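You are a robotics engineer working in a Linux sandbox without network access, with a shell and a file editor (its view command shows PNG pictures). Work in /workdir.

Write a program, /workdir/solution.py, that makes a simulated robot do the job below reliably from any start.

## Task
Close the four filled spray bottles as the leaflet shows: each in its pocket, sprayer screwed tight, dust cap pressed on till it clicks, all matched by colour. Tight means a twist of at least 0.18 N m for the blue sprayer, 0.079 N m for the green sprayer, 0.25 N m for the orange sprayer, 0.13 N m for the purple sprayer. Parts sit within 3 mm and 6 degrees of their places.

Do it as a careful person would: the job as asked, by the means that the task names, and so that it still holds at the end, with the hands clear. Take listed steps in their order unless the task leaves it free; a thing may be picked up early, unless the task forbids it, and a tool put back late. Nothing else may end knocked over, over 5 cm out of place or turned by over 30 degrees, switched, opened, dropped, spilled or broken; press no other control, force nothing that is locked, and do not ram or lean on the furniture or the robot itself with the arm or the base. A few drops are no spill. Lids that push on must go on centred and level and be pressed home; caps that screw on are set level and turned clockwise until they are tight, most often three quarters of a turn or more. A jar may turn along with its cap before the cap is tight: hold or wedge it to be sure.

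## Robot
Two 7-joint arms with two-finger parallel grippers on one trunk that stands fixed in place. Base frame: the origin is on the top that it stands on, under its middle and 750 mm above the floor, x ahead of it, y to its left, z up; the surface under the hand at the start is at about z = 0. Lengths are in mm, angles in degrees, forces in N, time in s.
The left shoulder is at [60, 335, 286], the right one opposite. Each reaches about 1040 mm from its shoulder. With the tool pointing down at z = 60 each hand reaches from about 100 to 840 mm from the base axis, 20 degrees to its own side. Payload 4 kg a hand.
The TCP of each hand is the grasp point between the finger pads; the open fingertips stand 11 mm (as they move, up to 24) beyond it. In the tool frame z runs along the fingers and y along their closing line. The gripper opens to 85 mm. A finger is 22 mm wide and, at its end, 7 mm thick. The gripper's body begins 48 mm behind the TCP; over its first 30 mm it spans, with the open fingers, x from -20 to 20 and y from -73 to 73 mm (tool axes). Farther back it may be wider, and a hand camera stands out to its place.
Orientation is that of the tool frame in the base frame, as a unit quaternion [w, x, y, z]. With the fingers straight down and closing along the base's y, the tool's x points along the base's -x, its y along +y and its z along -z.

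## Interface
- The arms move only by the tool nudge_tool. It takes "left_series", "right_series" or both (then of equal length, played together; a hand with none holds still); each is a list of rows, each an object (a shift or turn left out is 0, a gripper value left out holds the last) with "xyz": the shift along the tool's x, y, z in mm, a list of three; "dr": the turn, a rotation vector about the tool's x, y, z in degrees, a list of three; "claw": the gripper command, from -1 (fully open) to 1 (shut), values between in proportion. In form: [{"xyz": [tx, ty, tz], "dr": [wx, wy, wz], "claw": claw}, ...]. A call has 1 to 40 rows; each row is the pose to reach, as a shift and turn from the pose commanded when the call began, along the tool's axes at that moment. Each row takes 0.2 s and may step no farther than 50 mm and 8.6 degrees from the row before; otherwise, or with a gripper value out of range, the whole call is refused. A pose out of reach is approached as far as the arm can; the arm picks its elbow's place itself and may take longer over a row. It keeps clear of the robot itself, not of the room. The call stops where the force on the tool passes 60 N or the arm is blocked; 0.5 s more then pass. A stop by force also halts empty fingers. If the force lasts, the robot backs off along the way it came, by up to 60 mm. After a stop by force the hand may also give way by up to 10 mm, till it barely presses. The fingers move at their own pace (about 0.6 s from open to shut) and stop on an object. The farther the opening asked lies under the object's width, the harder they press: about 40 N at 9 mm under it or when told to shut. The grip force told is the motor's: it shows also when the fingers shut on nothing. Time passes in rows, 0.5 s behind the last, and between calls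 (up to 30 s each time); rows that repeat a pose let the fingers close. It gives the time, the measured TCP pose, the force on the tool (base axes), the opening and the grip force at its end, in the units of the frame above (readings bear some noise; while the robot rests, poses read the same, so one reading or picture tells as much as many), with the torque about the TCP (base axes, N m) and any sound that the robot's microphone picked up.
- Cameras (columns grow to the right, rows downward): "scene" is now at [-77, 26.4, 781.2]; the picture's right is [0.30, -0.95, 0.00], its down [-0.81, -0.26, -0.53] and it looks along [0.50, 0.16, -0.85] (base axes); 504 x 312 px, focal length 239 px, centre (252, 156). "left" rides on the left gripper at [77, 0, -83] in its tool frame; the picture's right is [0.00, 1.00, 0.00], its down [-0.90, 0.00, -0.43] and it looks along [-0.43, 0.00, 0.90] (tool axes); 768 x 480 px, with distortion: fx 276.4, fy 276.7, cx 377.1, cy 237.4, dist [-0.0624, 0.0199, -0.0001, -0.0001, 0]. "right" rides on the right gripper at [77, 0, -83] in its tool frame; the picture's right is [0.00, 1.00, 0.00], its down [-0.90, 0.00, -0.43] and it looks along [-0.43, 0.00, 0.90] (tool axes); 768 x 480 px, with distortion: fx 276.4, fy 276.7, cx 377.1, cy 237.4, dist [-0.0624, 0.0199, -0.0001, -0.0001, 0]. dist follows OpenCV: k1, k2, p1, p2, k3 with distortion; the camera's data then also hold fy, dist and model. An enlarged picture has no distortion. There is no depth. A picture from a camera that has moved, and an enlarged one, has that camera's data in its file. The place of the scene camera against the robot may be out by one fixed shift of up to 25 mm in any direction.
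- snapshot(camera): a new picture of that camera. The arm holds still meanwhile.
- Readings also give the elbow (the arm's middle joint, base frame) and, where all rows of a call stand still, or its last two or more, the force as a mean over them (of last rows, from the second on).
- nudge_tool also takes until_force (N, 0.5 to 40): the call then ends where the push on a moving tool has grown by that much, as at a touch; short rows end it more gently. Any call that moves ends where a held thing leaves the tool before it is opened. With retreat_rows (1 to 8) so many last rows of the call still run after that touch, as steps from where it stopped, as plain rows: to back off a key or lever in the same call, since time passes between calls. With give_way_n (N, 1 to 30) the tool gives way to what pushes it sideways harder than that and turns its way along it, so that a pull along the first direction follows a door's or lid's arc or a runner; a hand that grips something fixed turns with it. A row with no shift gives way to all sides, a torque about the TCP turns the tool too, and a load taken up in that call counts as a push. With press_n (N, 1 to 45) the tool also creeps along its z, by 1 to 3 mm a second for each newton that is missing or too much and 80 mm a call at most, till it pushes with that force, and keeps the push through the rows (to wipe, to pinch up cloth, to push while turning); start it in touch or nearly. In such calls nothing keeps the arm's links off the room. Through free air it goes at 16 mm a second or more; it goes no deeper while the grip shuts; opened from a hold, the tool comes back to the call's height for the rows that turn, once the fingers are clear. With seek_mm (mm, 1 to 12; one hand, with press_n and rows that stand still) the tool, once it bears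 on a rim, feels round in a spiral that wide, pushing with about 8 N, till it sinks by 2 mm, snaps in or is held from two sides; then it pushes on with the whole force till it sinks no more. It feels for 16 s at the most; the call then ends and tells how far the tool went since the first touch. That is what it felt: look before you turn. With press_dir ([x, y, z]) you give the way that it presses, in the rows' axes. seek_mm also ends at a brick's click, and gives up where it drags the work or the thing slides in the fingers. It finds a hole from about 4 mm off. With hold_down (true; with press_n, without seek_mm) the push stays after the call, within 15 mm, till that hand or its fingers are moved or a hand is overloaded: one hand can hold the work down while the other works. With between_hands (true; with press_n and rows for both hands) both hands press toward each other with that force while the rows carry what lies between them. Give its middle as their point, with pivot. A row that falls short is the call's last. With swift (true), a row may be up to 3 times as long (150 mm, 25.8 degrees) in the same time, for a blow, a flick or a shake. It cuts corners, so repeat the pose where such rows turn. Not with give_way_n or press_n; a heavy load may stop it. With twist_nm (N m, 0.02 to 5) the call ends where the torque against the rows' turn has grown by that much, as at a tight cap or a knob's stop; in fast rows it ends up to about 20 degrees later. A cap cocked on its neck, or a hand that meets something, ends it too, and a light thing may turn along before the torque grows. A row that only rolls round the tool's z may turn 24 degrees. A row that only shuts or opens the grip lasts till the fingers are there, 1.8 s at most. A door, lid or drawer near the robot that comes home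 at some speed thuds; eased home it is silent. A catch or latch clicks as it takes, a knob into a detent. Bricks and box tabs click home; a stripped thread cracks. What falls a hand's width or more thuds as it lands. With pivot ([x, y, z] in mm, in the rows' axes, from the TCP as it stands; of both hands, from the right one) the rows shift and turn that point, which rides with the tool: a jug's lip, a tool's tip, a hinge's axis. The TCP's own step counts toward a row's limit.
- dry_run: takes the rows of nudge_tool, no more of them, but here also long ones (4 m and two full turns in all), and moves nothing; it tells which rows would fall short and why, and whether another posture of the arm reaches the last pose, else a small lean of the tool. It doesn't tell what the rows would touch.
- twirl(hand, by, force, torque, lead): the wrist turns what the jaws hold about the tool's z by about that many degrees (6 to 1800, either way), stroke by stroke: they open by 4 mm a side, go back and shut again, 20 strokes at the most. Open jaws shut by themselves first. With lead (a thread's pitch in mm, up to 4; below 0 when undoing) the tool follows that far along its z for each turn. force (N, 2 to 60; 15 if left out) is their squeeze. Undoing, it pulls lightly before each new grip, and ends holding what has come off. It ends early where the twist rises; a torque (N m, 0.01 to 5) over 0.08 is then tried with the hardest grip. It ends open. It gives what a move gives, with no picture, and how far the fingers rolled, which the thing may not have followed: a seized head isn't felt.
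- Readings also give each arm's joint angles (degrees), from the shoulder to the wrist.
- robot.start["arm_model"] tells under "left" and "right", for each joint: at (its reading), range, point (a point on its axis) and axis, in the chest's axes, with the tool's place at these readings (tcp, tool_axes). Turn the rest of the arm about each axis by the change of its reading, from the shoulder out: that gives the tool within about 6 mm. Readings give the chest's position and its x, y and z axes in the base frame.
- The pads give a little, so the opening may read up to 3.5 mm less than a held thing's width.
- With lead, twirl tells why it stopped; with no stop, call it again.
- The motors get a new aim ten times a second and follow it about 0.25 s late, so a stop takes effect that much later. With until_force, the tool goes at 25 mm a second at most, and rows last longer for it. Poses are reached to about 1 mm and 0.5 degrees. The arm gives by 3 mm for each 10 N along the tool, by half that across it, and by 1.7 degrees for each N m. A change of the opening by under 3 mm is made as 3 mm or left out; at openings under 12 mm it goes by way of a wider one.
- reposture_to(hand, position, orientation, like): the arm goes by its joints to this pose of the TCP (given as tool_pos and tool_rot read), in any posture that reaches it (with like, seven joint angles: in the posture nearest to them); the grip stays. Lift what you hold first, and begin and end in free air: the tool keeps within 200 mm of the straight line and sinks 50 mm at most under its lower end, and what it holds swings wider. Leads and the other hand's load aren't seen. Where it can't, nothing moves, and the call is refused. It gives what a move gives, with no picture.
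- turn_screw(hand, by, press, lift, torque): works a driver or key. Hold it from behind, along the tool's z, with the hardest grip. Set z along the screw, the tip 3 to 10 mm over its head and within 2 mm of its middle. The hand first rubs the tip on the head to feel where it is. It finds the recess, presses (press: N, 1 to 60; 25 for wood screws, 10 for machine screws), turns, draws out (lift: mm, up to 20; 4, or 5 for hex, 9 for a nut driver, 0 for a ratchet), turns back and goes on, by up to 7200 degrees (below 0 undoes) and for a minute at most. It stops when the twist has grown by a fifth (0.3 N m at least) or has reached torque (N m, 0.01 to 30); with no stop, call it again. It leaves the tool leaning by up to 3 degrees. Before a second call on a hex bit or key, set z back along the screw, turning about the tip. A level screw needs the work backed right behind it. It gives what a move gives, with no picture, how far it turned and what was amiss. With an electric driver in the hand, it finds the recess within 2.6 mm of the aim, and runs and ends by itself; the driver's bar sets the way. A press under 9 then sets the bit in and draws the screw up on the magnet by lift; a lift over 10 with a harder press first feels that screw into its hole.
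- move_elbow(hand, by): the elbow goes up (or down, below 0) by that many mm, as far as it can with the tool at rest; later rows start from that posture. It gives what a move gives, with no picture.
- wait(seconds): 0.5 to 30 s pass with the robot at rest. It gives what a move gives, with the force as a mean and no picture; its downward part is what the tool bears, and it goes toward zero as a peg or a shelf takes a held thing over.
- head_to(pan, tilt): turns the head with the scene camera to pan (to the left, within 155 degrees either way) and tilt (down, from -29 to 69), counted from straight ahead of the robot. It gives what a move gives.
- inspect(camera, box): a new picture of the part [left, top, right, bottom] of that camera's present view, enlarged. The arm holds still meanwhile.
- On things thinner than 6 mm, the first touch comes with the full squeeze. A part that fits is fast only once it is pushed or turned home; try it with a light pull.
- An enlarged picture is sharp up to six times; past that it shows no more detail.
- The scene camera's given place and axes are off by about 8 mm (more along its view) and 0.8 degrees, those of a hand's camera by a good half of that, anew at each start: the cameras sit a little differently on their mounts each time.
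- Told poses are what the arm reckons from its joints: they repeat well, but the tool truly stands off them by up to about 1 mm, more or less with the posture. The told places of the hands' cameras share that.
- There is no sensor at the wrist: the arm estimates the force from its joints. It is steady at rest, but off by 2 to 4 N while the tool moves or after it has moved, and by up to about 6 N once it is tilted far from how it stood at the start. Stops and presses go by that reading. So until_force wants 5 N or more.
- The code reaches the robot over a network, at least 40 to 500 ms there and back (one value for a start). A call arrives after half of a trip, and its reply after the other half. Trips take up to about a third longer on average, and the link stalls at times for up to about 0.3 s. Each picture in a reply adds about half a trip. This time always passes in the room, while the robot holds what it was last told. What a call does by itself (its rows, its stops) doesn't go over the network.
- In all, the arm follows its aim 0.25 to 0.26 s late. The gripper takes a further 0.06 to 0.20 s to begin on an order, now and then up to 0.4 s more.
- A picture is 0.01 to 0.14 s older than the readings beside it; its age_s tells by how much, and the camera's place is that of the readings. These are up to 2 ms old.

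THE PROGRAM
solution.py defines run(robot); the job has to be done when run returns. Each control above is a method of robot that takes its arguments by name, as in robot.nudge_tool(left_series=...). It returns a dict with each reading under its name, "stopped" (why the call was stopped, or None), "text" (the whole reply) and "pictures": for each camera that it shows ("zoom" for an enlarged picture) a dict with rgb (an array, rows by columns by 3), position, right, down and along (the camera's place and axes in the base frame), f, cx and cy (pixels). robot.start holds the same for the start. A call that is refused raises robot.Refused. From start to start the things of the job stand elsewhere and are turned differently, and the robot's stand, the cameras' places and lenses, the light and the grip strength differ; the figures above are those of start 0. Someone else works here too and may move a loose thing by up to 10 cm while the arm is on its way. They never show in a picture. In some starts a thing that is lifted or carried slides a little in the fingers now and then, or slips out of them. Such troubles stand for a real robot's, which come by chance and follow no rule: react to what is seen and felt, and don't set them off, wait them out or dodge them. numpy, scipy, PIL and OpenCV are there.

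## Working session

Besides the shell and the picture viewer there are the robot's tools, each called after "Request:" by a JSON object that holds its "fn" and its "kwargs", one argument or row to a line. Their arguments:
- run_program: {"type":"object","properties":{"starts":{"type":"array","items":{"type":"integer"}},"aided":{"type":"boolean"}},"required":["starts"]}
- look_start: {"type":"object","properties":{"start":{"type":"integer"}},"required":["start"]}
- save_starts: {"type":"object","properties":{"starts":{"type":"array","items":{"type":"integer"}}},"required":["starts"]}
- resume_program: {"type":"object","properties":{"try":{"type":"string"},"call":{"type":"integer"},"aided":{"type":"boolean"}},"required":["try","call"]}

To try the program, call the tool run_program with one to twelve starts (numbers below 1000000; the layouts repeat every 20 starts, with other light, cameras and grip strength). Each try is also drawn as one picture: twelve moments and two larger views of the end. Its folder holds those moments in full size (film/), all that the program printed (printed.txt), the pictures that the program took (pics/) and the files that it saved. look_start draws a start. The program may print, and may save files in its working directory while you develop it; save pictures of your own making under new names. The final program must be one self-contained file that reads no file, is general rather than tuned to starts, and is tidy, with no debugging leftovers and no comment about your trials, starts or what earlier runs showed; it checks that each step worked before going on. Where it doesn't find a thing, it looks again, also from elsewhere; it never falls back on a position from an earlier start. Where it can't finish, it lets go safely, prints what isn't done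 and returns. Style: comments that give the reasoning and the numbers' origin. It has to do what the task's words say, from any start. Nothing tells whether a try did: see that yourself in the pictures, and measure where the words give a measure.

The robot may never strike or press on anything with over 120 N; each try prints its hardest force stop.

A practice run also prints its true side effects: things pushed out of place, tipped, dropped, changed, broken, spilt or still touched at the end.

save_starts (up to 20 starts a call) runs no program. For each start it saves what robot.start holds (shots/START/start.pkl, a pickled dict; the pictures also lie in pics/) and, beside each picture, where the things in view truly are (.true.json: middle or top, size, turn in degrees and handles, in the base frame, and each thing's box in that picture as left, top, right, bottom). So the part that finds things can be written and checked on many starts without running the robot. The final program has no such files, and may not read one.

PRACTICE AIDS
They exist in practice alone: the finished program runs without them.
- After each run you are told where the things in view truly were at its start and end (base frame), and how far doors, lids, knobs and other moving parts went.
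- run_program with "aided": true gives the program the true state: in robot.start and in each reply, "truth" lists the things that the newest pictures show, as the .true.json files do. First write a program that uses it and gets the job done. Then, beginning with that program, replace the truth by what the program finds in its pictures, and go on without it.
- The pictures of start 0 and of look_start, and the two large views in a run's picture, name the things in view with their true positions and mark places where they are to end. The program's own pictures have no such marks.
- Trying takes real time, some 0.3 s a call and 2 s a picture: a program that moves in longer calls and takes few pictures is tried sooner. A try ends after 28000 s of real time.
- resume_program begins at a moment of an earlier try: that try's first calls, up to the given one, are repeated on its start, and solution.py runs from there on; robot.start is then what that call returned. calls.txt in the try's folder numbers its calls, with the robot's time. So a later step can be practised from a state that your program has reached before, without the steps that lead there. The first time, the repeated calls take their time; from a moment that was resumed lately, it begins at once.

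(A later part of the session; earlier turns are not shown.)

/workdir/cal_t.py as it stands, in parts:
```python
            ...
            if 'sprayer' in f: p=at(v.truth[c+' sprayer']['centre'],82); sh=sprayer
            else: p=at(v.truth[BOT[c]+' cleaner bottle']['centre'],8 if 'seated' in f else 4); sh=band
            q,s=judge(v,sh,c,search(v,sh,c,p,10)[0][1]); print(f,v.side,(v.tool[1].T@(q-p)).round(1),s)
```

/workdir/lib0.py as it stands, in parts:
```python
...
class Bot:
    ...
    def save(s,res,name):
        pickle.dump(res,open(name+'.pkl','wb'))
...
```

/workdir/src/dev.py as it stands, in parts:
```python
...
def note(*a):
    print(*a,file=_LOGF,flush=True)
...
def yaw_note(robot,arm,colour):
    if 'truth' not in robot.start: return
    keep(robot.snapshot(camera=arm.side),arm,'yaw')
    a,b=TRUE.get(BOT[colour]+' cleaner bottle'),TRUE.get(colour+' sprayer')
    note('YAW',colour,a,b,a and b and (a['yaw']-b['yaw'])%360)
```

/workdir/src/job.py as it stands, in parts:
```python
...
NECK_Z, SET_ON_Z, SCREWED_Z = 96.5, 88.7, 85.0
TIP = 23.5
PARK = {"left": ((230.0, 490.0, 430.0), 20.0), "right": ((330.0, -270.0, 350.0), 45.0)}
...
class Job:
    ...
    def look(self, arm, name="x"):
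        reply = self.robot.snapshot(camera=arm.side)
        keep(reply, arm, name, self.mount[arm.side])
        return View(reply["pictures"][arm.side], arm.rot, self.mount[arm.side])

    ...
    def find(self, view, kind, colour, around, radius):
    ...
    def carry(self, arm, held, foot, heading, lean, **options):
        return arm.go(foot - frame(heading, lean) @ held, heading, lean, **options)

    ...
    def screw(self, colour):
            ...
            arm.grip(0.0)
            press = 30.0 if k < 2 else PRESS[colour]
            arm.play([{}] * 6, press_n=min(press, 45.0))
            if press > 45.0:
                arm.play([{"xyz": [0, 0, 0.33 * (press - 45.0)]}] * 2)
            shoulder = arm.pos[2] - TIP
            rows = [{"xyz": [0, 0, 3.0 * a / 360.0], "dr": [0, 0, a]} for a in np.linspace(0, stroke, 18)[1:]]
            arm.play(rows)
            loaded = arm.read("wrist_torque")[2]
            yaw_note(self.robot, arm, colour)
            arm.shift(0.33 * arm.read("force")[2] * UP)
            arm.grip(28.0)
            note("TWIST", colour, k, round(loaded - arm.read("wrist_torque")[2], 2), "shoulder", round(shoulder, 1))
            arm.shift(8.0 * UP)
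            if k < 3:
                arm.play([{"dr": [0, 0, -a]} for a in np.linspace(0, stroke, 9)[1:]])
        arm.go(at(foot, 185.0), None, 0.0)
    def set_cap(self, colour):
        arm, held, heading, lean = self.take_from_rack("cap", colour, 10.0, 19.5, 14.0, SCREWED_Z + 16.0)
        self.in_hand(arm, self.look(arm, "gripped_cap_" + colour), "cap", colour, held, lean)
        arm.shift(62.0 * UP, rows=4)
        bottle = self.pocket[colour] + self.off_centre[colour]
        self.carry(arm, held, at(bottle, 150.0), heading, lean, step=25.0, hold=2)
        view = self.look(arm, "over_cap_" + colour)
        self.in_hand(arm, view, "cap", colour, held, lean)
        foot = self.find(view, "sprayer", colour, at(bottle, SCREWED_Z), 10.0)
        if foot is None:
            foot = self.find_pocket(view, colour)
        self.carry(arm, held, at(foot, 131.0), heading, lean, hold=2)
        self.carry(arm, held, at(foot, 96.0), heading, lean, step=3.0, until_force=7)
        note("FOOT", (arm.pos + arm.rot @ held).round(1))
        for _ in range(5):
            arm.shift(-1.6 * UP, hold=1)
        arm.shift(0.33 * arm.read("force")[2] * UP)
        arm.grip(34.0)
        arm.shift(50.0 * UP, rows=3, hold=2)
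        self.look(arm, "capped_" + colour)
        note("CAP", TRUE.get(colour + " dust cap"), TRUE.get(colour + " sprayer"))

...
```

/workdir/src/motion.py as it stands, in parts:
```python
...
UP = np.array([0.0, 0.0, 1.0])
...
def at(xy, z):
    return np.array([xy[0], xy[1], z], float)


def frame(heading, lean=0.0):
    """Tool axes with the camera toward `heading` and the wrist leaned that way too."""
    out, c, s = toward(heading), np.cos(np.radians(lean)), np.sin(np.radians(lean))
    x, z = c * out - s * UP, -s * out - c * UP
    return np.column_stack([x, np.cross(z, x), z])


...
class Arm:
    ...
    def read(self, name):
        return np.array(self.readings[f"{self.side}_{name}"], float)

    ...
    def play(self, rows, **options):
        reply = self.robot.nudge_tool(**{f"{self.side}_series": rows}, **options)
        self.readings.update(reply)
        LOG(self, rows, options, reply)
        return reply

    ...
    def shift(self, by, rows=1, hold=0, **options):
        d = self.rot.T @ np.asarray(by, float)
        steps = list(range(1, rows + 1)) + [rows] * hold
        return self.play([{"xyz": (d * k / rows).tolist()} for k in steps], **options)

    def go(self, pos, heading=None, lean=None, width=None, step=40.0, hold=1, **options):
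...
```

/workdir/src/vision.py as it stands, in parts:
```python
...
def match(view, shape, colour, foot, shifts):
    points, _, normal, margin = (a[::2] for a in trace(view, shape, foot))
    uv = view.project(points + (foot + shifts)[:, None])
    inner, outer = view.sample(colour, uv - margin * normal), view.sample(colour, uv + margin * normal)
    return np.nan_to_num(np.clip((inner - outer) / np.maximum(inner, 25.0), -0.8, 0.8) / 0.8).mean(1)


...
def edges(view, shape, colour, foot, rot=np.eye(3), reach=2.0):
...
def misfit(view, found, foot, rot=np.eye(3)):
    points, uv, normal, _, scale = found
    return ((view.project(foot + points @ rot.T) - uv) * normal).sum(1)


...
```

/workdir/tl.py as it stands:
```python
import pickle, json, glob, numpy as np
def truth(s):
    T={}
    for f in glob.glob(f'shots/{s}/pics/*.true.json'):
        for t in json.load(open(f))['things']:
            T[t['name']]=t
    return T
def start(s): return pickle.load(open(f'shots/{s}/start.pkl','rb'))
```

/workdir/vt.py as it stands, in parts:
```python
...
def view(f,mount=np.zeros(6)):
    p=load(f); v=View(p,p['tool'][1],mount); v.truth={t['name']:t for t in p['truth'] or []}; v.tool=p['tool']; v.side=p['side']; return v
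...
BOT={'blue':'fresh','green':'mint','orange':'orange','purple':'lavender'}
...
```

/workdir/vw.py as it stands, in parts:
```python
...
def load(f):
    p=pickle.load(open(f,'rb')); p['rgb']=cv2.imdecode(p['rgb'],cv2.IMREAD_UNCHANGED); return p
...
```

```bash
cd /workdir; sed -n 28p runs/019_start25/log.txt | cut -c200-900; sed -n 10,27p runs/019_start25/log.txt | cut -c1-110; echo; grep -h "^INHAND [a-z]* [a-z]* 3" runs/019_start*/log.txt | sed -e 's/\[[^]]*\] share//' | awk '{printf "%s | ", $0; if (NR%3==0) print ""}' | sed -e 's/INHAND //g' -e 's/  */ /g' | cut -c1-230
```

```text
rm so far: 54 N', 'stops so far: 1', 'stopped in row 6 (left hand): the arm was blocked (upper arm on something outside); the commanded pose is now the measured one']
  [25] r n4  [372.6, 190.2, 130.6] h-80 l0 j [81, 56, 53, 65, -43, 78, -113] F [0.5, -0.7, 1.7] Tz 0.11 w 85.2
PIC 4 calib
  [28] r n5  [302.6, 220.2, 194.8] h-80 l0 j [89, 52, 56, 61, -41, 84, -122] F [1.9, 0.9, 2.6] Tz 0.1 w 85.2 
PIC 5 calib
CALIB right [ 2.88 -0.56 -2.63 -0.07 -0.3  -0.16] [302.  221.1  30. ] 16 0.233 [-0.   0.  -0.2  0.1 -0.1  0.1 
  [33] r n18  [328.1, -270.2, 350.2] h45 l0 j [84, -14, 57, 104, 12, 83, 16] F [1.3, -2.1, 4.8] Tz -0.06 w 40.
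  [37] l n6  [339.6, 399.9, 299.3] h20 l0 j [14, -2, 27, 110, 1, 72, -8] F [-0.2, 2.1, 0.6] Tz -0.02 w 40.8 
  [41] l n16  [301.6, 221.8, 195.0] h-80 l0 j [32, 3, 8, 127, 0, 50, 57] F [0.0, -0.1, 0.1] Tz -0.06 w 85.2 
PIC 6 calib
  [43] l n5  [372.5, 190.4, 130.3] h-80 l-0 j [29, 20, 7, 121, -4, 40, 61] F [-0.8, 0.7, -1.5] Tz 0.05 w 85.2 
PIC 7 calib
  [48] l n21  [371.7, 191.4, 130.5] h75 l0 j [61, 25, 49, 122, -27, 44, -70] F [-0.9, -0.1, -0.4] Tz -0.04 w 8
  [50] l n4  [372.1, 191.4, 129.6] h90 l-0 j [65, 26, 54, 122, -30, 46, -81] F [0.7, 1.2, -1.0] Tz 0.14 w 85.2
PIC 8 calib
  [52] l n5  [302.2, 221.2, 195.1] h90 l0 j [91, 5, 73, 128, -6, 50, -104] F [1.5, -1.1, -1.0] Tz -0.06 w 85.2
PIC 9 calib
CALIB left [-4.45  2.24 -1.04  0.04 -0.87 -0.03] [301.7 220.   30. ] 16 0.254 [ 0.  -0.  -0.1 -0.   0.   0.2  
  [56] l n7  [338.7, 400.1, 329.6] h90 l0 j [79, -23, 68, 106, 22, 83, -105] F [-0.2, 0.2, -0.6] Tz 0.18 w 85.

bottle green 3 0.89 true [ 0.61 0.3 -0.6 ] w 37.7 | bottle green 3 0.89 true [ 0.07 -0.21 0. ] w 37.7 | bottle blue 3 1.0 true [-1.4 0.29 0. ] w 38.8 | 
bottle blue 3 1.0 true [-0.92 -0.77 0.3 ] w 38.8 | bottle purple 3 0.84 true [ 0.3 -0.3 -0.2] w 38.8 | bottle purple 3 0.77 true [ 0.5 -0.21 0.7 ] w 38.8 | 
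bottle orange 3 0.98 true [0.5 0.2 0.2] w 38.8 | bottle orange 3 0.91 true [-0. -0.14 -0.3 ] w 38.8 | sprayer green 3 0.37 true [-1.07 0.29 -0.19] w 22.1 | 
sprayer green 3 0.43 true [-0.5 0.6 0.1] w 22.1 | sprayer green 3 0.57 true [-0.63 0.11 -0.3 ] w 22.1 | sprayer green 3 0.57 true [-0.5 0.29 -0.3 ] w 22.1 | 
sprayer purple 3 0.41 true [-0.37 0.17 -0.2 ] w 22.1 | sprayer purple 3 0.58 true [-0.38 0.17 0.5 ] w 22.1 | sprayer purple 3 0.63 true [ 0.08 -0.44 0.3 ] w 22.1 | 
sprayer purple 3 0.62 true [-0.16 -0.12 0.4 ] w 22.1 | sprayer blue 3 0.51 true [-0.36 -0.34 -0.2 ] w 22.1 | sprayer blue 3 0.55 true [-0.3 0.05 0.1 ] w 22.1 | 
sprayer blue 3 0.59 true [-0.26 -0.18 -0.1 ] w 22.1 | sprayer blue 3 0.58 true [-0.99 -0.18 0.4 ] w 22.1 | sprayer orange 3 0.42 true [-0.14 0.33 -0.2 ] w 22.1 | 
sprayer orange 3 0.5 true [-0.96 -0.24 0.3 ] w 22.1 | sprayer orange 3 0.56 true [-0.75 -0.28 0.2 ] w 22.1 | sprayer orange 3 0.42 true [-0.47 0.68 -0.1 ] w 22.1 | 
cap purple 3 1.0 true [ 0.38 0.44 -0.2 ] w 19.0 | cap purple 3 0.82 true [-0.48 0.14 -0.4 ] w 19.0 | cap orange 3 1.0 true [-0.29 0.66 -0.2 ] w 19.0 | 
cap orange 3 0.81 true [ 0.13 -0.06 -0. ] w 19.0 | cap green 3 1.0 true [-0.3 0.05 -0.2 ] w 19.0 | cap green 3 0.75 true [-0.24 0.44 0.1 ] w 19.0 | 
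cap blue 3 1.0 true [ 0.1 -0.02 -0.2 ] w 19.0 | cap blue 3 0.87 true [-0.45 0.5 0.1 ] w 19.0 | bottle green 3 0.7 true [-0.6 0.6 0. ] w 37.6 | 
bottle green 3 0.61 true [-1.57 0.43 -2.49] w 37.6 | bottle blue 3 0.84 true [-0.8 0.31 -0.2 ] w 38.8 | bottle blue 3 0.8 true [-0. -0.43 -0.4 ] w 38.8 | 
bottle purple 3 0.68 true [-0.2 0.5 -0.2] w 38.8 | bottle purple 3 0.61 true [-0.92 0.07 0.01] w 38.8 | bottle orange 3 0.98 true [-0.3 0. -0.2] w 38.8 | 
bottle orange 3 0.95 true [-0.35 -0.35 -0.4 ] w 38.8 | sprayer green 3 0.32 true [-0.36 -0.23 -0.2 ] w 22.0 | sprayer green 3 0.36 true [ 0.38 0.33 -0.5 ] w 22.0 | 
sprayer green 3 0.56 true [ 0.26 0.14 -0.1 ] w 22.0 | sprayer green 3 0.57 true [ 0.22 0.01 -0.3 ] w 22.0 | sprayer purple 3 0.38 true [ 0.92 0.01 -0.19] w 22.0 | 
sprayer purple 3 0.52 true [ 0.71 -0.05 -0.3 ] w 22.0 | sprayer purple 3 0.61 true [ 0.76 -0.68 -0.2 ] w 22.0 | sprayer purple 3 0.68 true [ 0.92 -0.57 0.2 ] w 22.0 | 
sprayer blue 3 0.44 true [-0.35 0.28 -0.2 ] w 22.0 | sprayer blue 3 0.37 true [0.12 0.59 0.3 ] w 22.0 | sprayer blue 3 0.51 true [0.1 0.03 0.3 ] w 22.0 | 
sprayer blue 3 0.61 true [-0.53 0.06 0.2 ] w 22.0 | sprayer orange 3 0.41 true [-0.25 0.26 -0.2 ] w 22.0 | sprayer orange 3 0.42 true [0.55 0.19 0.7 ] w 22.0 | 
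sprayer orange 3 0.53 true [0.55 0.53 0.2 ] w 22.0 | sprayer orange 3 0.42 true [0.27 0.42 0.5 ] w 22.0 | bottle green 3 0.77 true [ 0.9 0.1 -0.6] w 37.6 | 
bottle green 3 0.73 true [0.42 0.28 0.7 ] w 37.6 | bottle blue 3 0.98 true [ 1.2 0.11 -0.5 ] w 38.8 | bottle blue 3 0.91 true [0.15 1.55 0.41] w 38.8 | 
bottle purple 3 0.73 true [0.8 0.2 0.2] w 38.8 | bottle purple 3 0.73 true [0.99 0.29 0.6 ] w 38.8 | bottle orange 3 1.0 true [ 1.4 -0.19 0.1 ] w 38.8 | 
bottle orange 3 0.95 true [ 1.62 -0.08 0.91] w 38.8 | sprayer green 3 0.45 true [-1.95 -0.51 -0.19] w 21.9 | sprayer green 3 0.57 true [-1.29 0.5 0.4 ] w 21.9 | 
sprayer green 3 0.56 true [-0.94 0.83 -0.9 ] w 21.9 | sprayer green 3 0.6 true [-1.64 -0.17 0.3 ] w 21.9 | sprayer purple 3 0.49 true [-1.45 -0.43 -0.2 ] w 21.9 | 
sprayer purple 3 0.6 true [-1.15 0.22 -0.21] w 21.9 | sprayer purple 3 0.77 true [-0.54 0.4 0.3 ] w 21.9 | sprayer purple 3 0.71 true [-0.71 0.54 0.31] w 21.9 | 
sprayer blue 3 0.41 true [-1.16 0.32 -0.2 ] w 21.9 | sprayer blue 3 0.53 true [-1.05 0.24 -0.1 ] w 21.9 | sprayer blue 3 0.59 true [-0.96 0.51 -0. ] w 21.9 | 
sprayer blue 3 0.61 true [-0.94 0.41 0.6 ] w 21.9 | sprayer orange 3 0.39 true [-1.96 -0.41 -0.2 ] w 21.9 | sprayer orange 3 0.46 true [-1.91 -0.11 -0. ] w 21.9 | 
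sprayer orange 3 0.49 true [-1.27 0.43 0.1 ] w 21.9 | sprayer orange 3 0.4 true [-1.24 0.24 0.49] w 21.9 | 
```

```bash
cd /workdir; cat vw.py; ls runs/019_start25/*.pkl | sed -e 's/.*\///' | tr '\n' ' '; python3 vw.py runs/019_start3/012* runs/019_start3/013* runs/019_start25/033* runs/019_start25/032*
```

```text
import sys,pickle,glob,numpy as np,cv2
from PIL import Image
def load(f):
    p=pickle.load(open(f,'rb')); p['rgb']=cv2.imdecode(p['rgb'],cv2.IMREAD_UNCHANGED); return p
def mont(ims,cols=None,out='pics/m.png',w=None):
    n=len(ims); cols=cols or (1 if n==1 else 2 if n<=4 else 3 if n<=9 else 4)
    w=w or min(768,1728//cols); h=int(w*ims[0].shape[0]/ims[0].shape[1])
    ims=[cv2.resize(np.ascontiguousarray(i),(w,h),interpolation=cv2.INTER_AREA) for i in ims]
    while len(ims)%cols: ims.append(ims[0]*0)
    Image.fromarray(np.vstack([np.hstack(ims[i:i+cols]) for i in range(0,len(ims),cols)])).save(out)
if __name__=='__main__':
    fs=[f for a in sys.argv[1:] for f in sorted(glob.glob(a))]; print(fs)
    mont([load(f)['rgb'][::-1,::-1] for f in fs])
001_survey.pkl 002_calib.pkl 003_calib.pkl 004_calib.pkl 005_calib.pkl 006_calib.pkl 007_calib.pkl 008_calib.pkl 009_calib.pkl 010_survey_bottle.pkl 011_hover_bottle_green.pkl 012_lifted_bottle_green.pkl 013_over_bottle_green.pkl 014_seated_green.pkl 015_hover_bottle_blue.pkl 016_lifted_bottle_blue.pkl 017_over_bottle_blue.pkl 018_seated_blue.pkl 019_hover_bottle_purple.pkl 020_lifted_bottle_purple.pkl 021_over_bottle_purple.pkl 022_seated_purple.pkl 023_hover_bottle_orange.pkl 024_lifted_bottle_orange.pkl 025_over_bottle_orange.pkl 026_seated_orange.pkl 027_survey_sprayer.pkl 028_hover_sprayer_green.pkl 029_gripped_sprayer_green.pkl 030_lifted_sprayer_green.pkl 031_over_sprayer_green.pkl 032_near_sprayer_green.pkl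 033_set_sprayer_green.pkl 034_hover_sprayer_purple.pkl 035_gripped_sprayer_purple.pkl 036_lifted_sprayer_purple.pkl 037_over_sprayer_purple.pkl 038_near_sprayer_purple.pkl 039_set_sprayer_purple.pkl 040_hover_sprayer_blue.pkl 041_gripped_sprayer_blue.pkl 042_lifted_sprayer_blue.pkl 043_over_sprayer_blue.pkl 044_near_sprayer_blue.pkl 045_set_sprayer_blue.pkl 046_hover_sprayer_orange.pkl 047_gripped_sprayer_orange.pkl 048_lifted_sprayer_orange.pkl 049_over_sprayer_orange.pkl 050_near_sprayer_orange.pkl 051_set_sprayer_orange.pkl 052_screw_blue.pkl 053_yaw.pkl 054_yaw.pkl 055_yaw.pkl 056_yaw.pkl 057_screw_green.pkl ['runs/019_start3/012_hover_bottle_blue.pkl', 'runs/019_start3/013_lifted_bottle_blue.pkl', 'runs/019_start25/033_set_sprayer_green.pkl', 'runs/019_start25/032_near_sprayer_green.pkl']
```

View /workdir/pics/m.png

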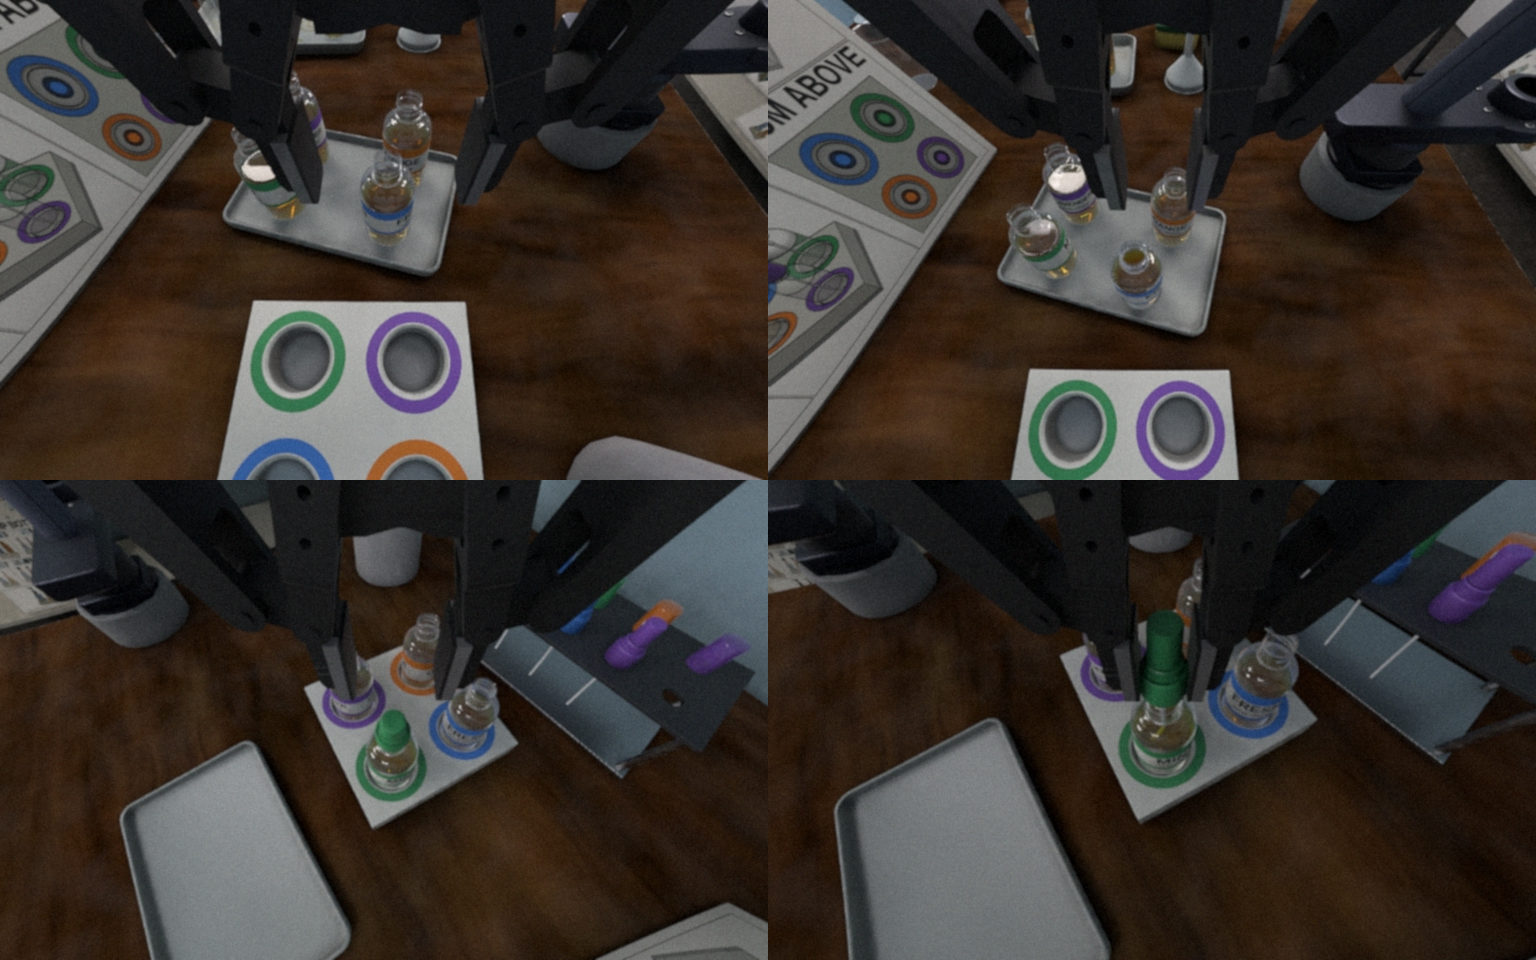

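```bash
cd /workdir; cat vt.py; grep -h "^INHAND [a-z]* [a-z]* 3" runs/019_start25/log.txt | cut -c1-100; python3 - <<'E'
from tl import *
for s in range(20):
    T=truth(s)
    T=T if isinstance(T,dict) else {t['name']:t for t in T}
    print(s,[ (n.split()[0][:2],T[n]['yaw']) for n in T if n.endswith(' sprayer')], [(n[:9],T[n].get('yaw')) for n in T if 'rack' in n or 'tray' in n])
E
```

```text
import glob,pickle,sys,time
exec(open('src/motion.py').read()); exec(open('src/vision.py').read())
from vw import *
def view(f,mount=np.zeros(6)):
    p=load(f); v=View(p,p['tool'][1],mount); v.truth={t['name']:t for t in p['truth'] or []}; v.tool=p['tool']; v.side=p['side']; return v
def draw(v,items,S=2,box=None):
    im=cv2.resize(np.clip(v.rgb*1.3,0,255).astype(np.uint8),None,fx=S,fy=S,interpolation=cv2.INTER_CUBIC)
    for it in items:
        shape,foot=it[:2]; rot=it[2] if len(it)>2 else np.eye(3)
        for u in trace(v,shape,foot,rot)[1]: cv2.circle(im,tuple(int(round(a)) for a in (u+.5)*S-.5),1,(255,255,0),-1)
    if box is not None: im=im[max(0,int(box[1]*S)):int(box[3]*S),max(0,int(box[0]*S)):int(box[2]*S)]
    return im[::-1,::-1]
BOT={'blue':'fresh','green':'mint','orange':'orange','purple':'lavender'}

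np.set_printoptions(suppress=True,precision=2,linewidth=200)
INHAND bottle green 3 [-4.54 -0.14 -6.28  0.    0.  ] share 0.7 true [-0.6  0.6  0. ] w 37.6
INHAND bottle green 3 [-4.84  0.82 -9.51  0.    0.  ] share 0.61 true [-1.57  0.43 -2.49] w 37.6
INHAND bottle blue 3 [-1.65 -0.12 -2.65  0.    0.  ] share 0.84 true [-0.8   0.31 -0.2 ] w 38.8
INHAND bottle blue 3 [-2.18  0.23 -3.16  0.    0.  ] share 0.8 true [-0.   -0.43 -0.4 ] w 38.8
INHAND bottle purple 3 [-3.28 -0.17 -4.62  0.    0.  ] share 0.68 true [-0.2  0.5 -0.2] w 38.8
INHAND bottle purple 3 [-3.53  0.23 -4.63  0.    0.  ] share 0.61 true [-0.92  0.07  0.01] w 38.8
INHAND bottle orange 3 [-1.42 -0.42 -2.35  0.    0.  ] share 0.98 true [-0.3  0.  -0.2] w 38.8
INHAND bottle orange 3 [-1.66  0.49 -2.5   0.    0.  ] share 0.95 true [-0.35 -0.35 -0.4 ] w 38.8
INHAND sprayer green 3 [-2.77  0.39 -3.42  0.    0.  ] share 0.32 true [-0.36 -0.23 -0.2 ] w 22.0
INHAND sprayer green 3 [-3.1   0.2  -4.42  0.    0.  ] share 0.36 true [ 0.38  0.33 -0.5 ] w 22.0
INHAND sprayer green 3 [-4.19  0.14 -5.16  0.    0.  ] share 0.56 true [ 0.26  0.14 -0.1 ] w 22.0
INHAND sprayer green 3 [-3.78 -0.42 -5.07  0.    0.  ] share 0.57 true [ 0.22  0.01 -0.3 ] w 22.0
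INHAND sprayer purple 3 [-1.91  0.21 -2.    0.    0.  ] share 0.38 true [ 0.92  0.01 -0.19] w 22.0
INHAND sprayer purple 3 [-2.18 -0.04 -2.79  0.    0.  ] share 0.52 true [ 0.71 -0.05 -0.3 ] w 22.0
INHAND sprayer purple 3 [-1.23 -0.29 -2.59  0.    0.  ] share 0.61 true [ 0.76 -0.68 -0.2 ] w 22.0
INHAND sprayer purple 3 [-1.53 -0.4  -2.87  0.    0.  ] share 0.68 true [ 0.92 -0.57  0.2 ] w 22.0
INHAND sprayer blue 3 [-1.77  0.06 -2.29  0.    0.  ] share 0.44 true [-0.35  0.28 -0.2 ] w 22.0
INHAND sprayer blue 3 [-2.31 -0.08 -1.92  0.    0.  ] share 0.37 true [0.12 0.59 0.3 ] w 22.0
INHAND sprayer blue 3 [-2.67 -0.2  -2.88  0.    0.  ] share 0.51 true [0.1  0.03 0.3 ] w 22.0
INHAND sprayer blue 3 [-2.95 -0.26 -3.17  0.    0.  ] share 0.61 true [-0.53  0.06  0.2 ] w 22.0
INHAND sprayer orange 3 [-0.49 -0.88  0.34  0.    0.  ] share 0.41 true [-0.25  0.26 -0.2 ] w 22.0
INHAND sprayer orange 3 [-1.72  0.09 -1.62  0.    0.  ] share 0.42 true [0.55 0.19 0.7 ] w 22.0
INHAND sprayer orange 3 [-1.86 -0.58 -1.92  0.    0.  ] share 0.53 true [0.55 0.53 0.2 ] w 22.0
INHAND sprayer orange 3 [-0.72 -0.87 -0.93  0.    0.  ] share 0.42 true [0.27 0.42 0.5 ] w 22.0
0 [('bl', -80.0), ('gr', -80.0), ('or', -80.0), ('pu', -80.0)] [('filled bo', -86.0)]
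1 [('bl', -102.0), ('gr', -102.0), ('or', -102.0), ('pu', -102.0)] []
2 [('bl', -83.0), ('gr', -83.0), ('or', -83.0), ('pu', -83.0)] [('filled bo', -78.0)]
3 [('gr', -74.0)] [('filled bo', -105.0)]
4 [('bl', -84.0), ('gr', -84.0), ('or', -84.0), ('pu', -84.0)] []
5 [('bl', -78.0), ('gr', -78.0), ('or', -78.0), ('pu', -78.0)] [('filled bo', -84.0)]
6 [('bl', -76.0), ('gr', -76.0), ('or', -76.0), ('pu', -76.0)] [('filled bo', -91.0), ('sprayer r', -76.0)]
7 [('bl', -72.0), ('gr', -72.0), ('or', -72.0), ('pu', -72.0)] []
8 [('bl', -99.0), ('gr', -99.0), ('or', -99.0), ('pu', -99.0)] []
9 [('bl', -97.0), ('gr', -97.0), ('or', -97.0), ('pu', -97.0)] [('filled bo', -84.0), ('sprayer r', -97.0)]
10 [('bl', -87.0), ('gr', -87.0), ('or', -87.0), ('pu', -87.0)] [('filled bo', -89.0)]
11 [('bl', -86.0), ('gr', -86.0), ('or', -86.0), ('pu', -86.0)] [('filled bo', -88.0)]
12 [('bl', -93.0), ('gr', -93.0), ('or', -93.0), ('pu', -93.0)] []
13 [('bl', -97.0), ('gr', -97.0), ('or', -97.0), ('pu', -97.0)] [('sprayer r', -97.0)]
14 [('bl', -94.0), ('gr', -94.0), ('pu', -94.0)] [('filled bo', -91.0)]
15 [('bl', -85.0), ('gr', -85.0), ('or', -85.0), ('pu', -85.0)] []
16 [('bl', -106.0), ('gr', -106.0), ('or', -106.0), ('pu', -106.0)] [('filled bo', -93.0)]
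17 [('bl', -95.0), ('gr', -95.0), ('or', -95.0), ('pu', -95.0)] [('filled bo', -80.0)]
18 [('bl', -82.0), ('gr', -82.0), ('pu', -82.0)] []
19 [('bl', -91.0), ('gr', -91.0), ('or', -91.0), ('pu', -91.0)] []
```

```bash
cd /workdir; cat > ih_t.py <<'E'
from vt import *
SHAPE={"bottle": band, "sprayer": sprayer, "cap": cap}
def fit(v,kind,colour,held,lean,sim=np.zeros(2)):
    pos,rot,_=v.tool
    upright=rot@frame(0.0,lean).T
    grip=pos+rot@held+upright@(UP*{'bottle':58,'sprayer':10,'cap':19}[kind]); g={'bottle':58,'sprayer':10,'cap':19}[kind]
    def pose(x):
        R=upright@Rotation.from_rotvec([0,x[3],0],degrees=True).as_matrix()
        return grip+upright@x[:3]-R@(g*UP),R
    zs=np.arange(-16,6.1,1.0)
    f0,R0=pose(np.zeros(4))
    sc=match(v,SHAPE[kind],colour,f0,zs[:,None]*UP) if 0 else None
    x=np.zeros(4)
    for reach in (3.0,1.5):
        found=edges(v,SHAPE[kind],colour,*pose(x),reach=reach)
        if len(found[0])<10: return np.full(4,np.nan),0
        f=least_squares(lambda y: np.r_[misfit(v,found,*pose(y)),y/[0.1,0.3,5,1.0 if kind!='bottle' else 0.01]],x,loss='cauchy',f_scale=1.0)
        x=f.x
    return x,(np.abs(f.fun[:-4])<1.2).sum()/found[3]
for run in ('019_start0','019_start8','019_start25'):
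  for kind,firsts in (('bottle',['lifted','over']),('sprayer',['gripped','lifted','over','near']),('cap',['gripped','over'])):
    for c in BOT:
        fs=[glob.glob(f'runs/{run}/*_{n}_{kind}_{c}.pkl') for n in firsts]
        if not all(fs): continue
        vs=[view(f[0],load(f[0])['mount']) for f in fs]
        n,h={'bottle':(BOT[c]+' cleaner bottle',44.2),'sprayer':(c+' sprayer',-24.8),'cap':(c+' dust cap',14.2)}[kind]
        pos,rot,_=vs[0].tool; held=rot.T@(np.array(vs[0].truth[n]['centre'])-h*UP-pos); held[1]=0
        lean=np.degrees(np.arcsin(-rot[2,0]))
        r=[fit(v,kind,c,held,lean) for v in vs]
        print(run[4:],kind,c,r[0][0],round(r[0][1],2),'|',*[f"{(x-r[0][0])[2:]} {s:.2f}" for x,s in r[1:]])
E
python3 ih_t.py
```

```text
start0 bottle blue [-0.01 -0.12 -0.89  0.  ] 1.0 | [0.75 0.  ] 1.00
start0 bottle green [-0.02 -0.29  0.66  0.  ] 0.91 | [0.96 0.  ] 0.86
start0 bottle orange [-0.02  0.02  0.13  0.  ] 1.0 | [ 0.31 -0.  ] 0.98
start0 bottle purple [-0.03 -0.02  0.7   0.  ] 0.91 | [0.14 0.  ] 0.86
start0 sprayer blue [-0.02 -0.33 -0.04  3.18] 0.44 | [-2.   -2.68] 0.56 [-3.89 -5.69] 0.62 [-5.47 -6.2 ] 0.67
start0 sprayer green [-0.02 -0.2  -0.6   2.61] 0.35 | [-0.11 -0.9 ] 0.36 [-5.18 -6.12] 0.68 [-6.66 -7.28] 0.69
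start0 sprayer orange [-0.01 -0.14  0.82  3.26] 0.32 | [-1.14 -1.47] 0.44 [-3.8  -4.12] 0.64 [-1.14 -0.12] 0.34
start0 sprayer purple [-0.02 -0.35  0.01  2.88] 0.36 | [ 0.12 -0.16] 0.45 [ 0.06 -0.49] 0.58 [-0.52 -0.21] 0.53
start0 cap blue [-0.04 -0.19 -1.48  3.55] 0.96 | [-3.07 -3.22] 0.91
start0 cap green [-2.12 -0.34 -4.1  -0.01] 1.0 | [1.31 5.53] 0.71
start0 cap orange [-0.03 -0.35 -1.95  2.66] 0.96 | [-0.58 -0.32] 0.81
start0 cap purple [-3.06 -0.52 -3.92 -0.29] 1.0 | [-0.84  0.88] 0.84
start8 bottle blue [-0.03  0.2   1.49  0.  ] 1.0 | [-1.6 -0. ] 1.00
start8 bottle green [-0.03 -0.39  1.73  0.  ] 0.8 | [-0.65 -0.  ] 0.68
start8 bottle orange [-2.16 -0.67 -1.03  0.  ] 1.0 | [2.57 0.  ] 0.95
start8 bottle purple [-0.03 -0.47  0.78  0.  ] 0.84 | [-0.6 -0. ] 0.84
start8 sprayer blue [-0.    0.36 -0.99  1.07] 0.41 | [-0.04 -0.13] 0.47 [-0.54 -1.15] 0.59 [-1.7  -1.94] 0.61
start8 sprayer green [-0.03  0.23 -1.81  0.48] 0.44 | [-0.05 -0.16] 0.57 [-4.66 -3.99] 0.65 [-2.05 -1.88] 0.62
start8 sprayer orange [ 0.01 -0.11 -1.49 -0.23] 0.41 | [0.3  1.19] 0.51 [-0.21  0.41] 0.53 [-0.02  0.46] 0.47
start8 sprayer purple [-0.03  0.07 -1.35  0.72] 0.52 | [-0.99 -0.98] 0.63 [0.3  0.57] 0.86 [ 0.04 -0.05] 0.77
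start25 bottle blue [-0.01 -0.11 -0.69  0.  ] 0.95 | [0.36 0.  ] 0.91
start25 bottle green [-0.02 -0.04 -0.27  0.  ] 0.61 | [-2.77 -0.  ] 0.52
start25 bottle orange [-0.02 -0.38  0.02  0.  ] 0.95 | [0.25 0.  ] 0.95
start25 bottle purple [-0.02 -0.05  0.49  0.  ] 0.73 | [ 0.47 -0.  ] 0.55
start25 sprayer blue [-0.04 -0.18 -0.32  1.28] 0.38 | [-4.7  -5.22] 0.46 [-4.9  -5.18] 0.64 [-4.75 -3.99] 0.64
start25 sprayer green [-0.02  0.02  0.17  2.87] 0.27 | [-0.49  0.51] 0.33 [-6.54 -6.52] 0.64 [-6.69 -5.59] 0.64
start25 sprayer orange [-0.01 -0.79  0.73  0.46] 0.45 | [-6.03 -6.4 ] 0.58 [-3.41 -1.83] 0.56 [-11.89 -20.35] 0.48
start25 sprayer purple [-5.63  0.69 -6.36 -6.08] 0.43 | [1.9  3.46] 0.56 [3.66 5.78] 0.66 [2.88 5.18] 0.73
```

```bash
cd /workdir; python3 - <<'E'
from vt import *
ims=[]
for run,c in (('019_start0','blue'),('019_start25','orange'),('019_start8','green')):
    for n in ('gripped','lifted','over','near'):
        f=glob.glob(f'runs/{run}/*_{n}_sprayer_{c}.pkl')[0]
        im=load(f)['rgb'][130:370,297:457][::-1,::-1]
        ims.append(np.clip(im*1.6,0,255).astype(np.uint8))
ims=[cv2.resize(i,None,fx=2,fy=2,interpolation=cv2.INTER_CUBIC) for i in ims]
Image.fromarray(np.vstack([np.hstack(ims[:6]),np.hstack(ims[6:])])).save('pics/m.png')
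E
```

```text
(no output)
```

View /workdir/pics/m.png

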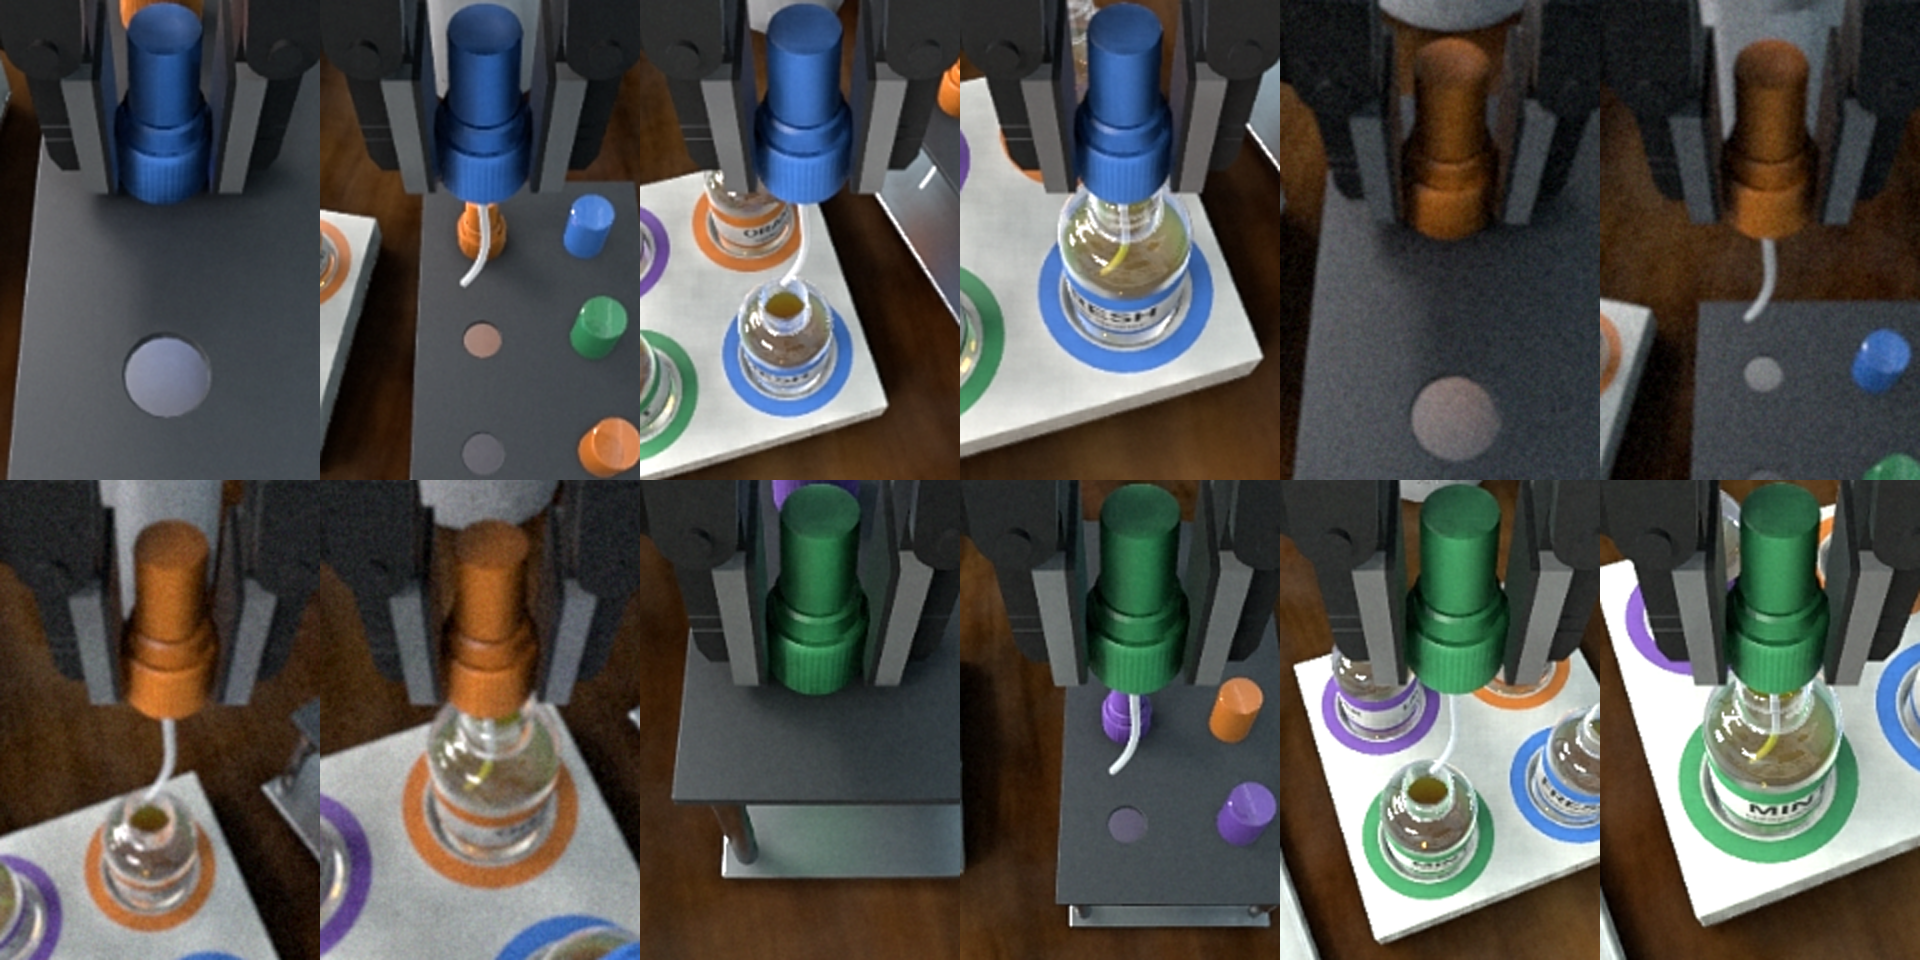

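```bash
cd /workdir; grep snapshot runs/019_start25/calls.txt | sed -n '50p'; python3 - <<'E'
from vt import *
for n in ('012_lifted_bottle_green','013_over_bottle_green'):
    print([ (t['centre'],t['yaw'],t.get('tilt')) for t in load(f'runs/019_start25/{n}.pkl')['truth'] if t['name'].startswith('mint')])
p=load('runs/019_start25/050_near_sprayer_orange.pkl'); print(p['tool']); print([(t['name'],t['centre'],t.get('tilt')) for t in p['truth']])
E
N=$(grep -n "PIC 50" runs/019_start25/log.txt | cut -d: -f1); sed -n "$((N-3)),$((N+8))p" runs/019_start25/log.txt | cut -c1-130; cat build.sh
```

```text
197 316.4 s snapshot
[([395.0, 57.0, 156.0], 45.0, 0)]
[([338.0, 182.0, 87.0], 0.0, 0)]
(array([262.8, 256.7, 129.7]), array([[ 0.93, -0.35, -0.03],
       [-0.35, -0.94,  0.01],
       [-0.03,  0.  , -1.  ]]), 22.0)
[('fresh cleaner bottle', [339.0, 258.0, 52.0], 0), ('mint cleaner bottle', [339.0, 183.0, 52.0], 0), ('orange cleaner bottle', [264.0, 258.0, 52.0], 0), ('lavender cleaner bottle', [264.0, 183.0, 52.0], 0), ('blue sprayer', [339.0, 258.0, 64.0], 0), ('blue dust cap', [256.0, 418.0, 96.0], 0), ('green sprayer', [335.0, 185.0, 70.0], 12), ('green dust cap', [305.0, 429.0, 96.0], 0), ('orange sprayer', [263.0, 257.0, 78.0], 1), ('orange dust cap', [354.0, 439.0, 96.0], 0), ('purple sprayer', [265.0, 190.0, 68.0], 16), ('orange sprayer button', [263.0, 257.0, 135.0], None), ('blue sprayer button', [339.0, 258.0, 121.0], None), ('purple sprayer button', [264.0, 175.0, 122.0], None), ('green sprayer button', [346.0, 180.0, 126.0], None), ('capping block', [302.0, 220.0, 15.0], 0)]
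  [311] l n6 {'until_force': 6} [266.9, 263.3, 188.1] h-21 l2 j [62, -2, 44, 134, 2, 51, 0] F [0.6, -0.3, 0.4] Tz 0.13 w 22.0 ['ha
  [313] l n9 {'until_force': 6} [263.8, 257.6, 157.2] h-21 l2 j [61, 3, 44, 138, -2, 42, 6] F [-0.8, -0.5, 0.1] Tz 0.11 w 22.0 ['h
  [316] l n10 {'until_force': 6} [262.8, 256.7, 129.7] h-21 l2 j [61, 9, 48, 141, -11, 35, 16] F [0.1, 0.7, 0.5] Tz 0.07 w 22.0 ['
PIC 50 near_sprayer_orange
INHAND sprayer orange 3 [-0.72 -0.87 -0.93  0.    0.  ] share 0.42 true [0.27 0.42 0.5 ] w 22.0
INHAND sprayer orange 5 [ -3.91   0.71 -10.68   0.19 -20.25] share 0.44 true [0.27 0.42 0.5 ] w 22.0
RING orange [264.4 257.6  30. ] 0.62 [0.3 0.2 0. ]
  [318] l n8 {'until_force': 7} [264.0, 256.8, 123.5] h-21 l2 j [60, 10, 47, 141, -13, 34, 18] F [0.2, 1.4, 2.4] Tz 0.19 w 22.0 ['
FOOT [263.8 256.8  96.1]
  [319] l n1  [264.0, 256.7, 123.4] h-21 l2 j [60, 10, 47, 141, -13, 34, 18] F [0.0, 1.4, 1.1] Tz 0.21 w 36.0 ['hardest press of b
  [321] l n5  [263.5, 257.2, 178.3] h-21 l2 j [67, -2, 47, 135, 2, 48, 0] F [0.5, 0.5, -0.4] Tz 0.0 w 36.0 ['hardest press of base
PIC 51 set_sprayer_orange
cat src/motion.py src/vision.py src/dev.py src/job.py > solution.py
```

```bash
cd /workdir; cat > src/exp.py <<'E'

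def run(robot):
    job = Job(robot)
    job.arms["left"].readings.update(robot.wait(seconds=0.5))
    job.mount = {"right": np.array([2.88,-0.56,-2.63,-0.07,-0.3,-0.16]), "left": np.array([-4.45,2.24,-1.04,0.04,-0.87,-0.03])}
    job.pocket = {"blue": at((339.2,258),30), "green": at((339.2,183),30), "orange": at((264.2,257.8),30), "purple": at((264.2,183),30)}
    arm = job.left; job.active = arm
    heading, lean = arm.heading, 2.0
    held = arm.rot.T @ np.array([-0.2, 0, -27.4])
    foot = lambda: arm.pos + arm.rot @ held
    good = []
    grid = [(i, j if i % 2 == 0 else -j) for i in range(-2, 3) for j in range(-2, 3)]
    for i, j in grid:
        xy = np.array([264.0 + 0.7 * i, 257.8 + 0.7 * j])
        job.carry(arm, held, at(xy, 99.0), heading, lean, hold=2)
        a = foot()
        arm.shift(-6.0 * UP, rows=2, hold=1)
        b = foot()
        note("PECK", xy, a, b, arm.read("force"))
        if b[2] < 94.5:
            good.append(a[:2])
        arm.shift(6.0 * UP, hold=0)
    xy = np.mean(good, 0)
    for _ in range(6):
        job.carry(arm, held, at(xy, 99.0), heading, lean, hold=2)
        job.carry(arm, held, at(xy, 99.0), heading, lean, hold=2)
        job.carry(arm, held, at(xy, 84.0), heading, lean, step=3.0, until_force=7)
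        note("FOOT", foot())
        if foot()[2] < 91:
            break
    arm.grip(36.0)
    arm.shift(70.0 * UP, rows=3)
    arm.go([340.0, 400.0, 330.0], 20.0, 0.0)
    arm.readings.update(robot.move_elbow(hand="left", by=100))
    arm.go(PARK["left"][0], 20.0, 0.0)
    arm = job.right
    arm.go([320.0, 60.0, 260.0], None, 0.0)
    bottle = at(xy, 0)
    arm.go(at(bottle, 190.0), 95.0, 0.0, width=40.0)
    arm.go(at(bottle, 172.0), 95.0, 0.0, hold=2)
    f = job.find(job.look(arm, "screw"), "sprayer", "orange", at(bottle, SET_ON_Z), 10.0)
    yaw_note(robot, arm, "orange")
    shoulder = SET_ON_Z + 16
    def push(force):
        arm.play([{}] * 4, press_n=min(force, 45.0))
        for _ in range(3):
            lack = force - arm.read("force")[2]
            if force <= 45 or lack < 1.5:
                break
            arm.shift(-0.6 * lack * UP, hold=2)
    for k in range(2):
        arm.go(at(f, shoulder + TIP + 1.5), 95.0, 0.0, width=28.0, hold=2)
        arm.grip(0.0)
        rows = [{}] * 3 + [{"dr": [0, 0, a]} for a in np.linspace(0, 185, 9)[1:]]
        arm.play(rows[:-1] , press_n=30.0)
        arm.play([{"dr": [0, 0, 23.0]}] * 2, press_n=30.0)
        yaw_note(robot, arm, "orange")
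        arm.play([{}] * 5, press_n=2.0)
        arm.grip(28.0)
        arm.play([{"dr": [0, 0, -a]} for a in np.linspace(0, 185, 9)[1:]])
        shoulder -= 1.54
    arm.go(at(f, shoulder + TIP + 1.0), 95.0, 0.0, width=28.0, hold=2)
    for force, turn in ((25, 90), (30, 20), (36, 20), (42, 20), (48, 20), (54, 20)):
        arm.grip(0.0)
        push(force)
        t0 = arm.read("wrist_torque")[2]
        arm.play([{"dr": [0, 0, a]} for a in np.linspace(0, turn, max(3, turn // 10))[1:]])
        t1, F = arm.read("wrist_torque")[2], arm.read("force")
        yaw_note(robot, arm, "orange")
        arm.play([{}] * 5, press_n=2.0)
        t2 = arm.read("wrist_torque")[2]
        arm.grip(28.0)
        note("SWEEP", force, F, t0, t1, t2, arm.read("wrist_torque")[2])
        arm.go(at(f, SCREWED_Z + 16 + TIP + 1.0), None, 0.0, hold=2)
    for force, turn in ((54, 30), (54, 30), (54, 30), (20, 30), (20, 30)):
        arm.go(at(f, SCREWED_Z + 16 + TIP + 1.0), arm.heading + 40, 0.0, hold=2)
        arm.grip(0.0)
        push(force)
        t0 = arm.read("wrist_torque")[2]
        arm.play([{"dr": [0, 0, a]} for a in np.linspace(0, turn, 4)[1:]])
        t1, F = arm.read("wrist_torque")[2], arm.read("force")
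        yaw_note(robot, arm, "orange")
        arm.play([{}] * 5, press_n=2.0)
        t2 = arm.read("wrist_torque")[2]
        arm.grip(28.0)
        note("SWEEP", force, F, t0, t1, t2, arm.read("wrist_torque")[2])
    arm.go(at(f, 185.0), None, 0.0)
E
cat src/motion.py src/vision.py src/dev.py src/job.py src/exp.py > solution.py; python3 -c "import ast;ast.parse(open('solution.py').read())"
```

```text
(no output)
```

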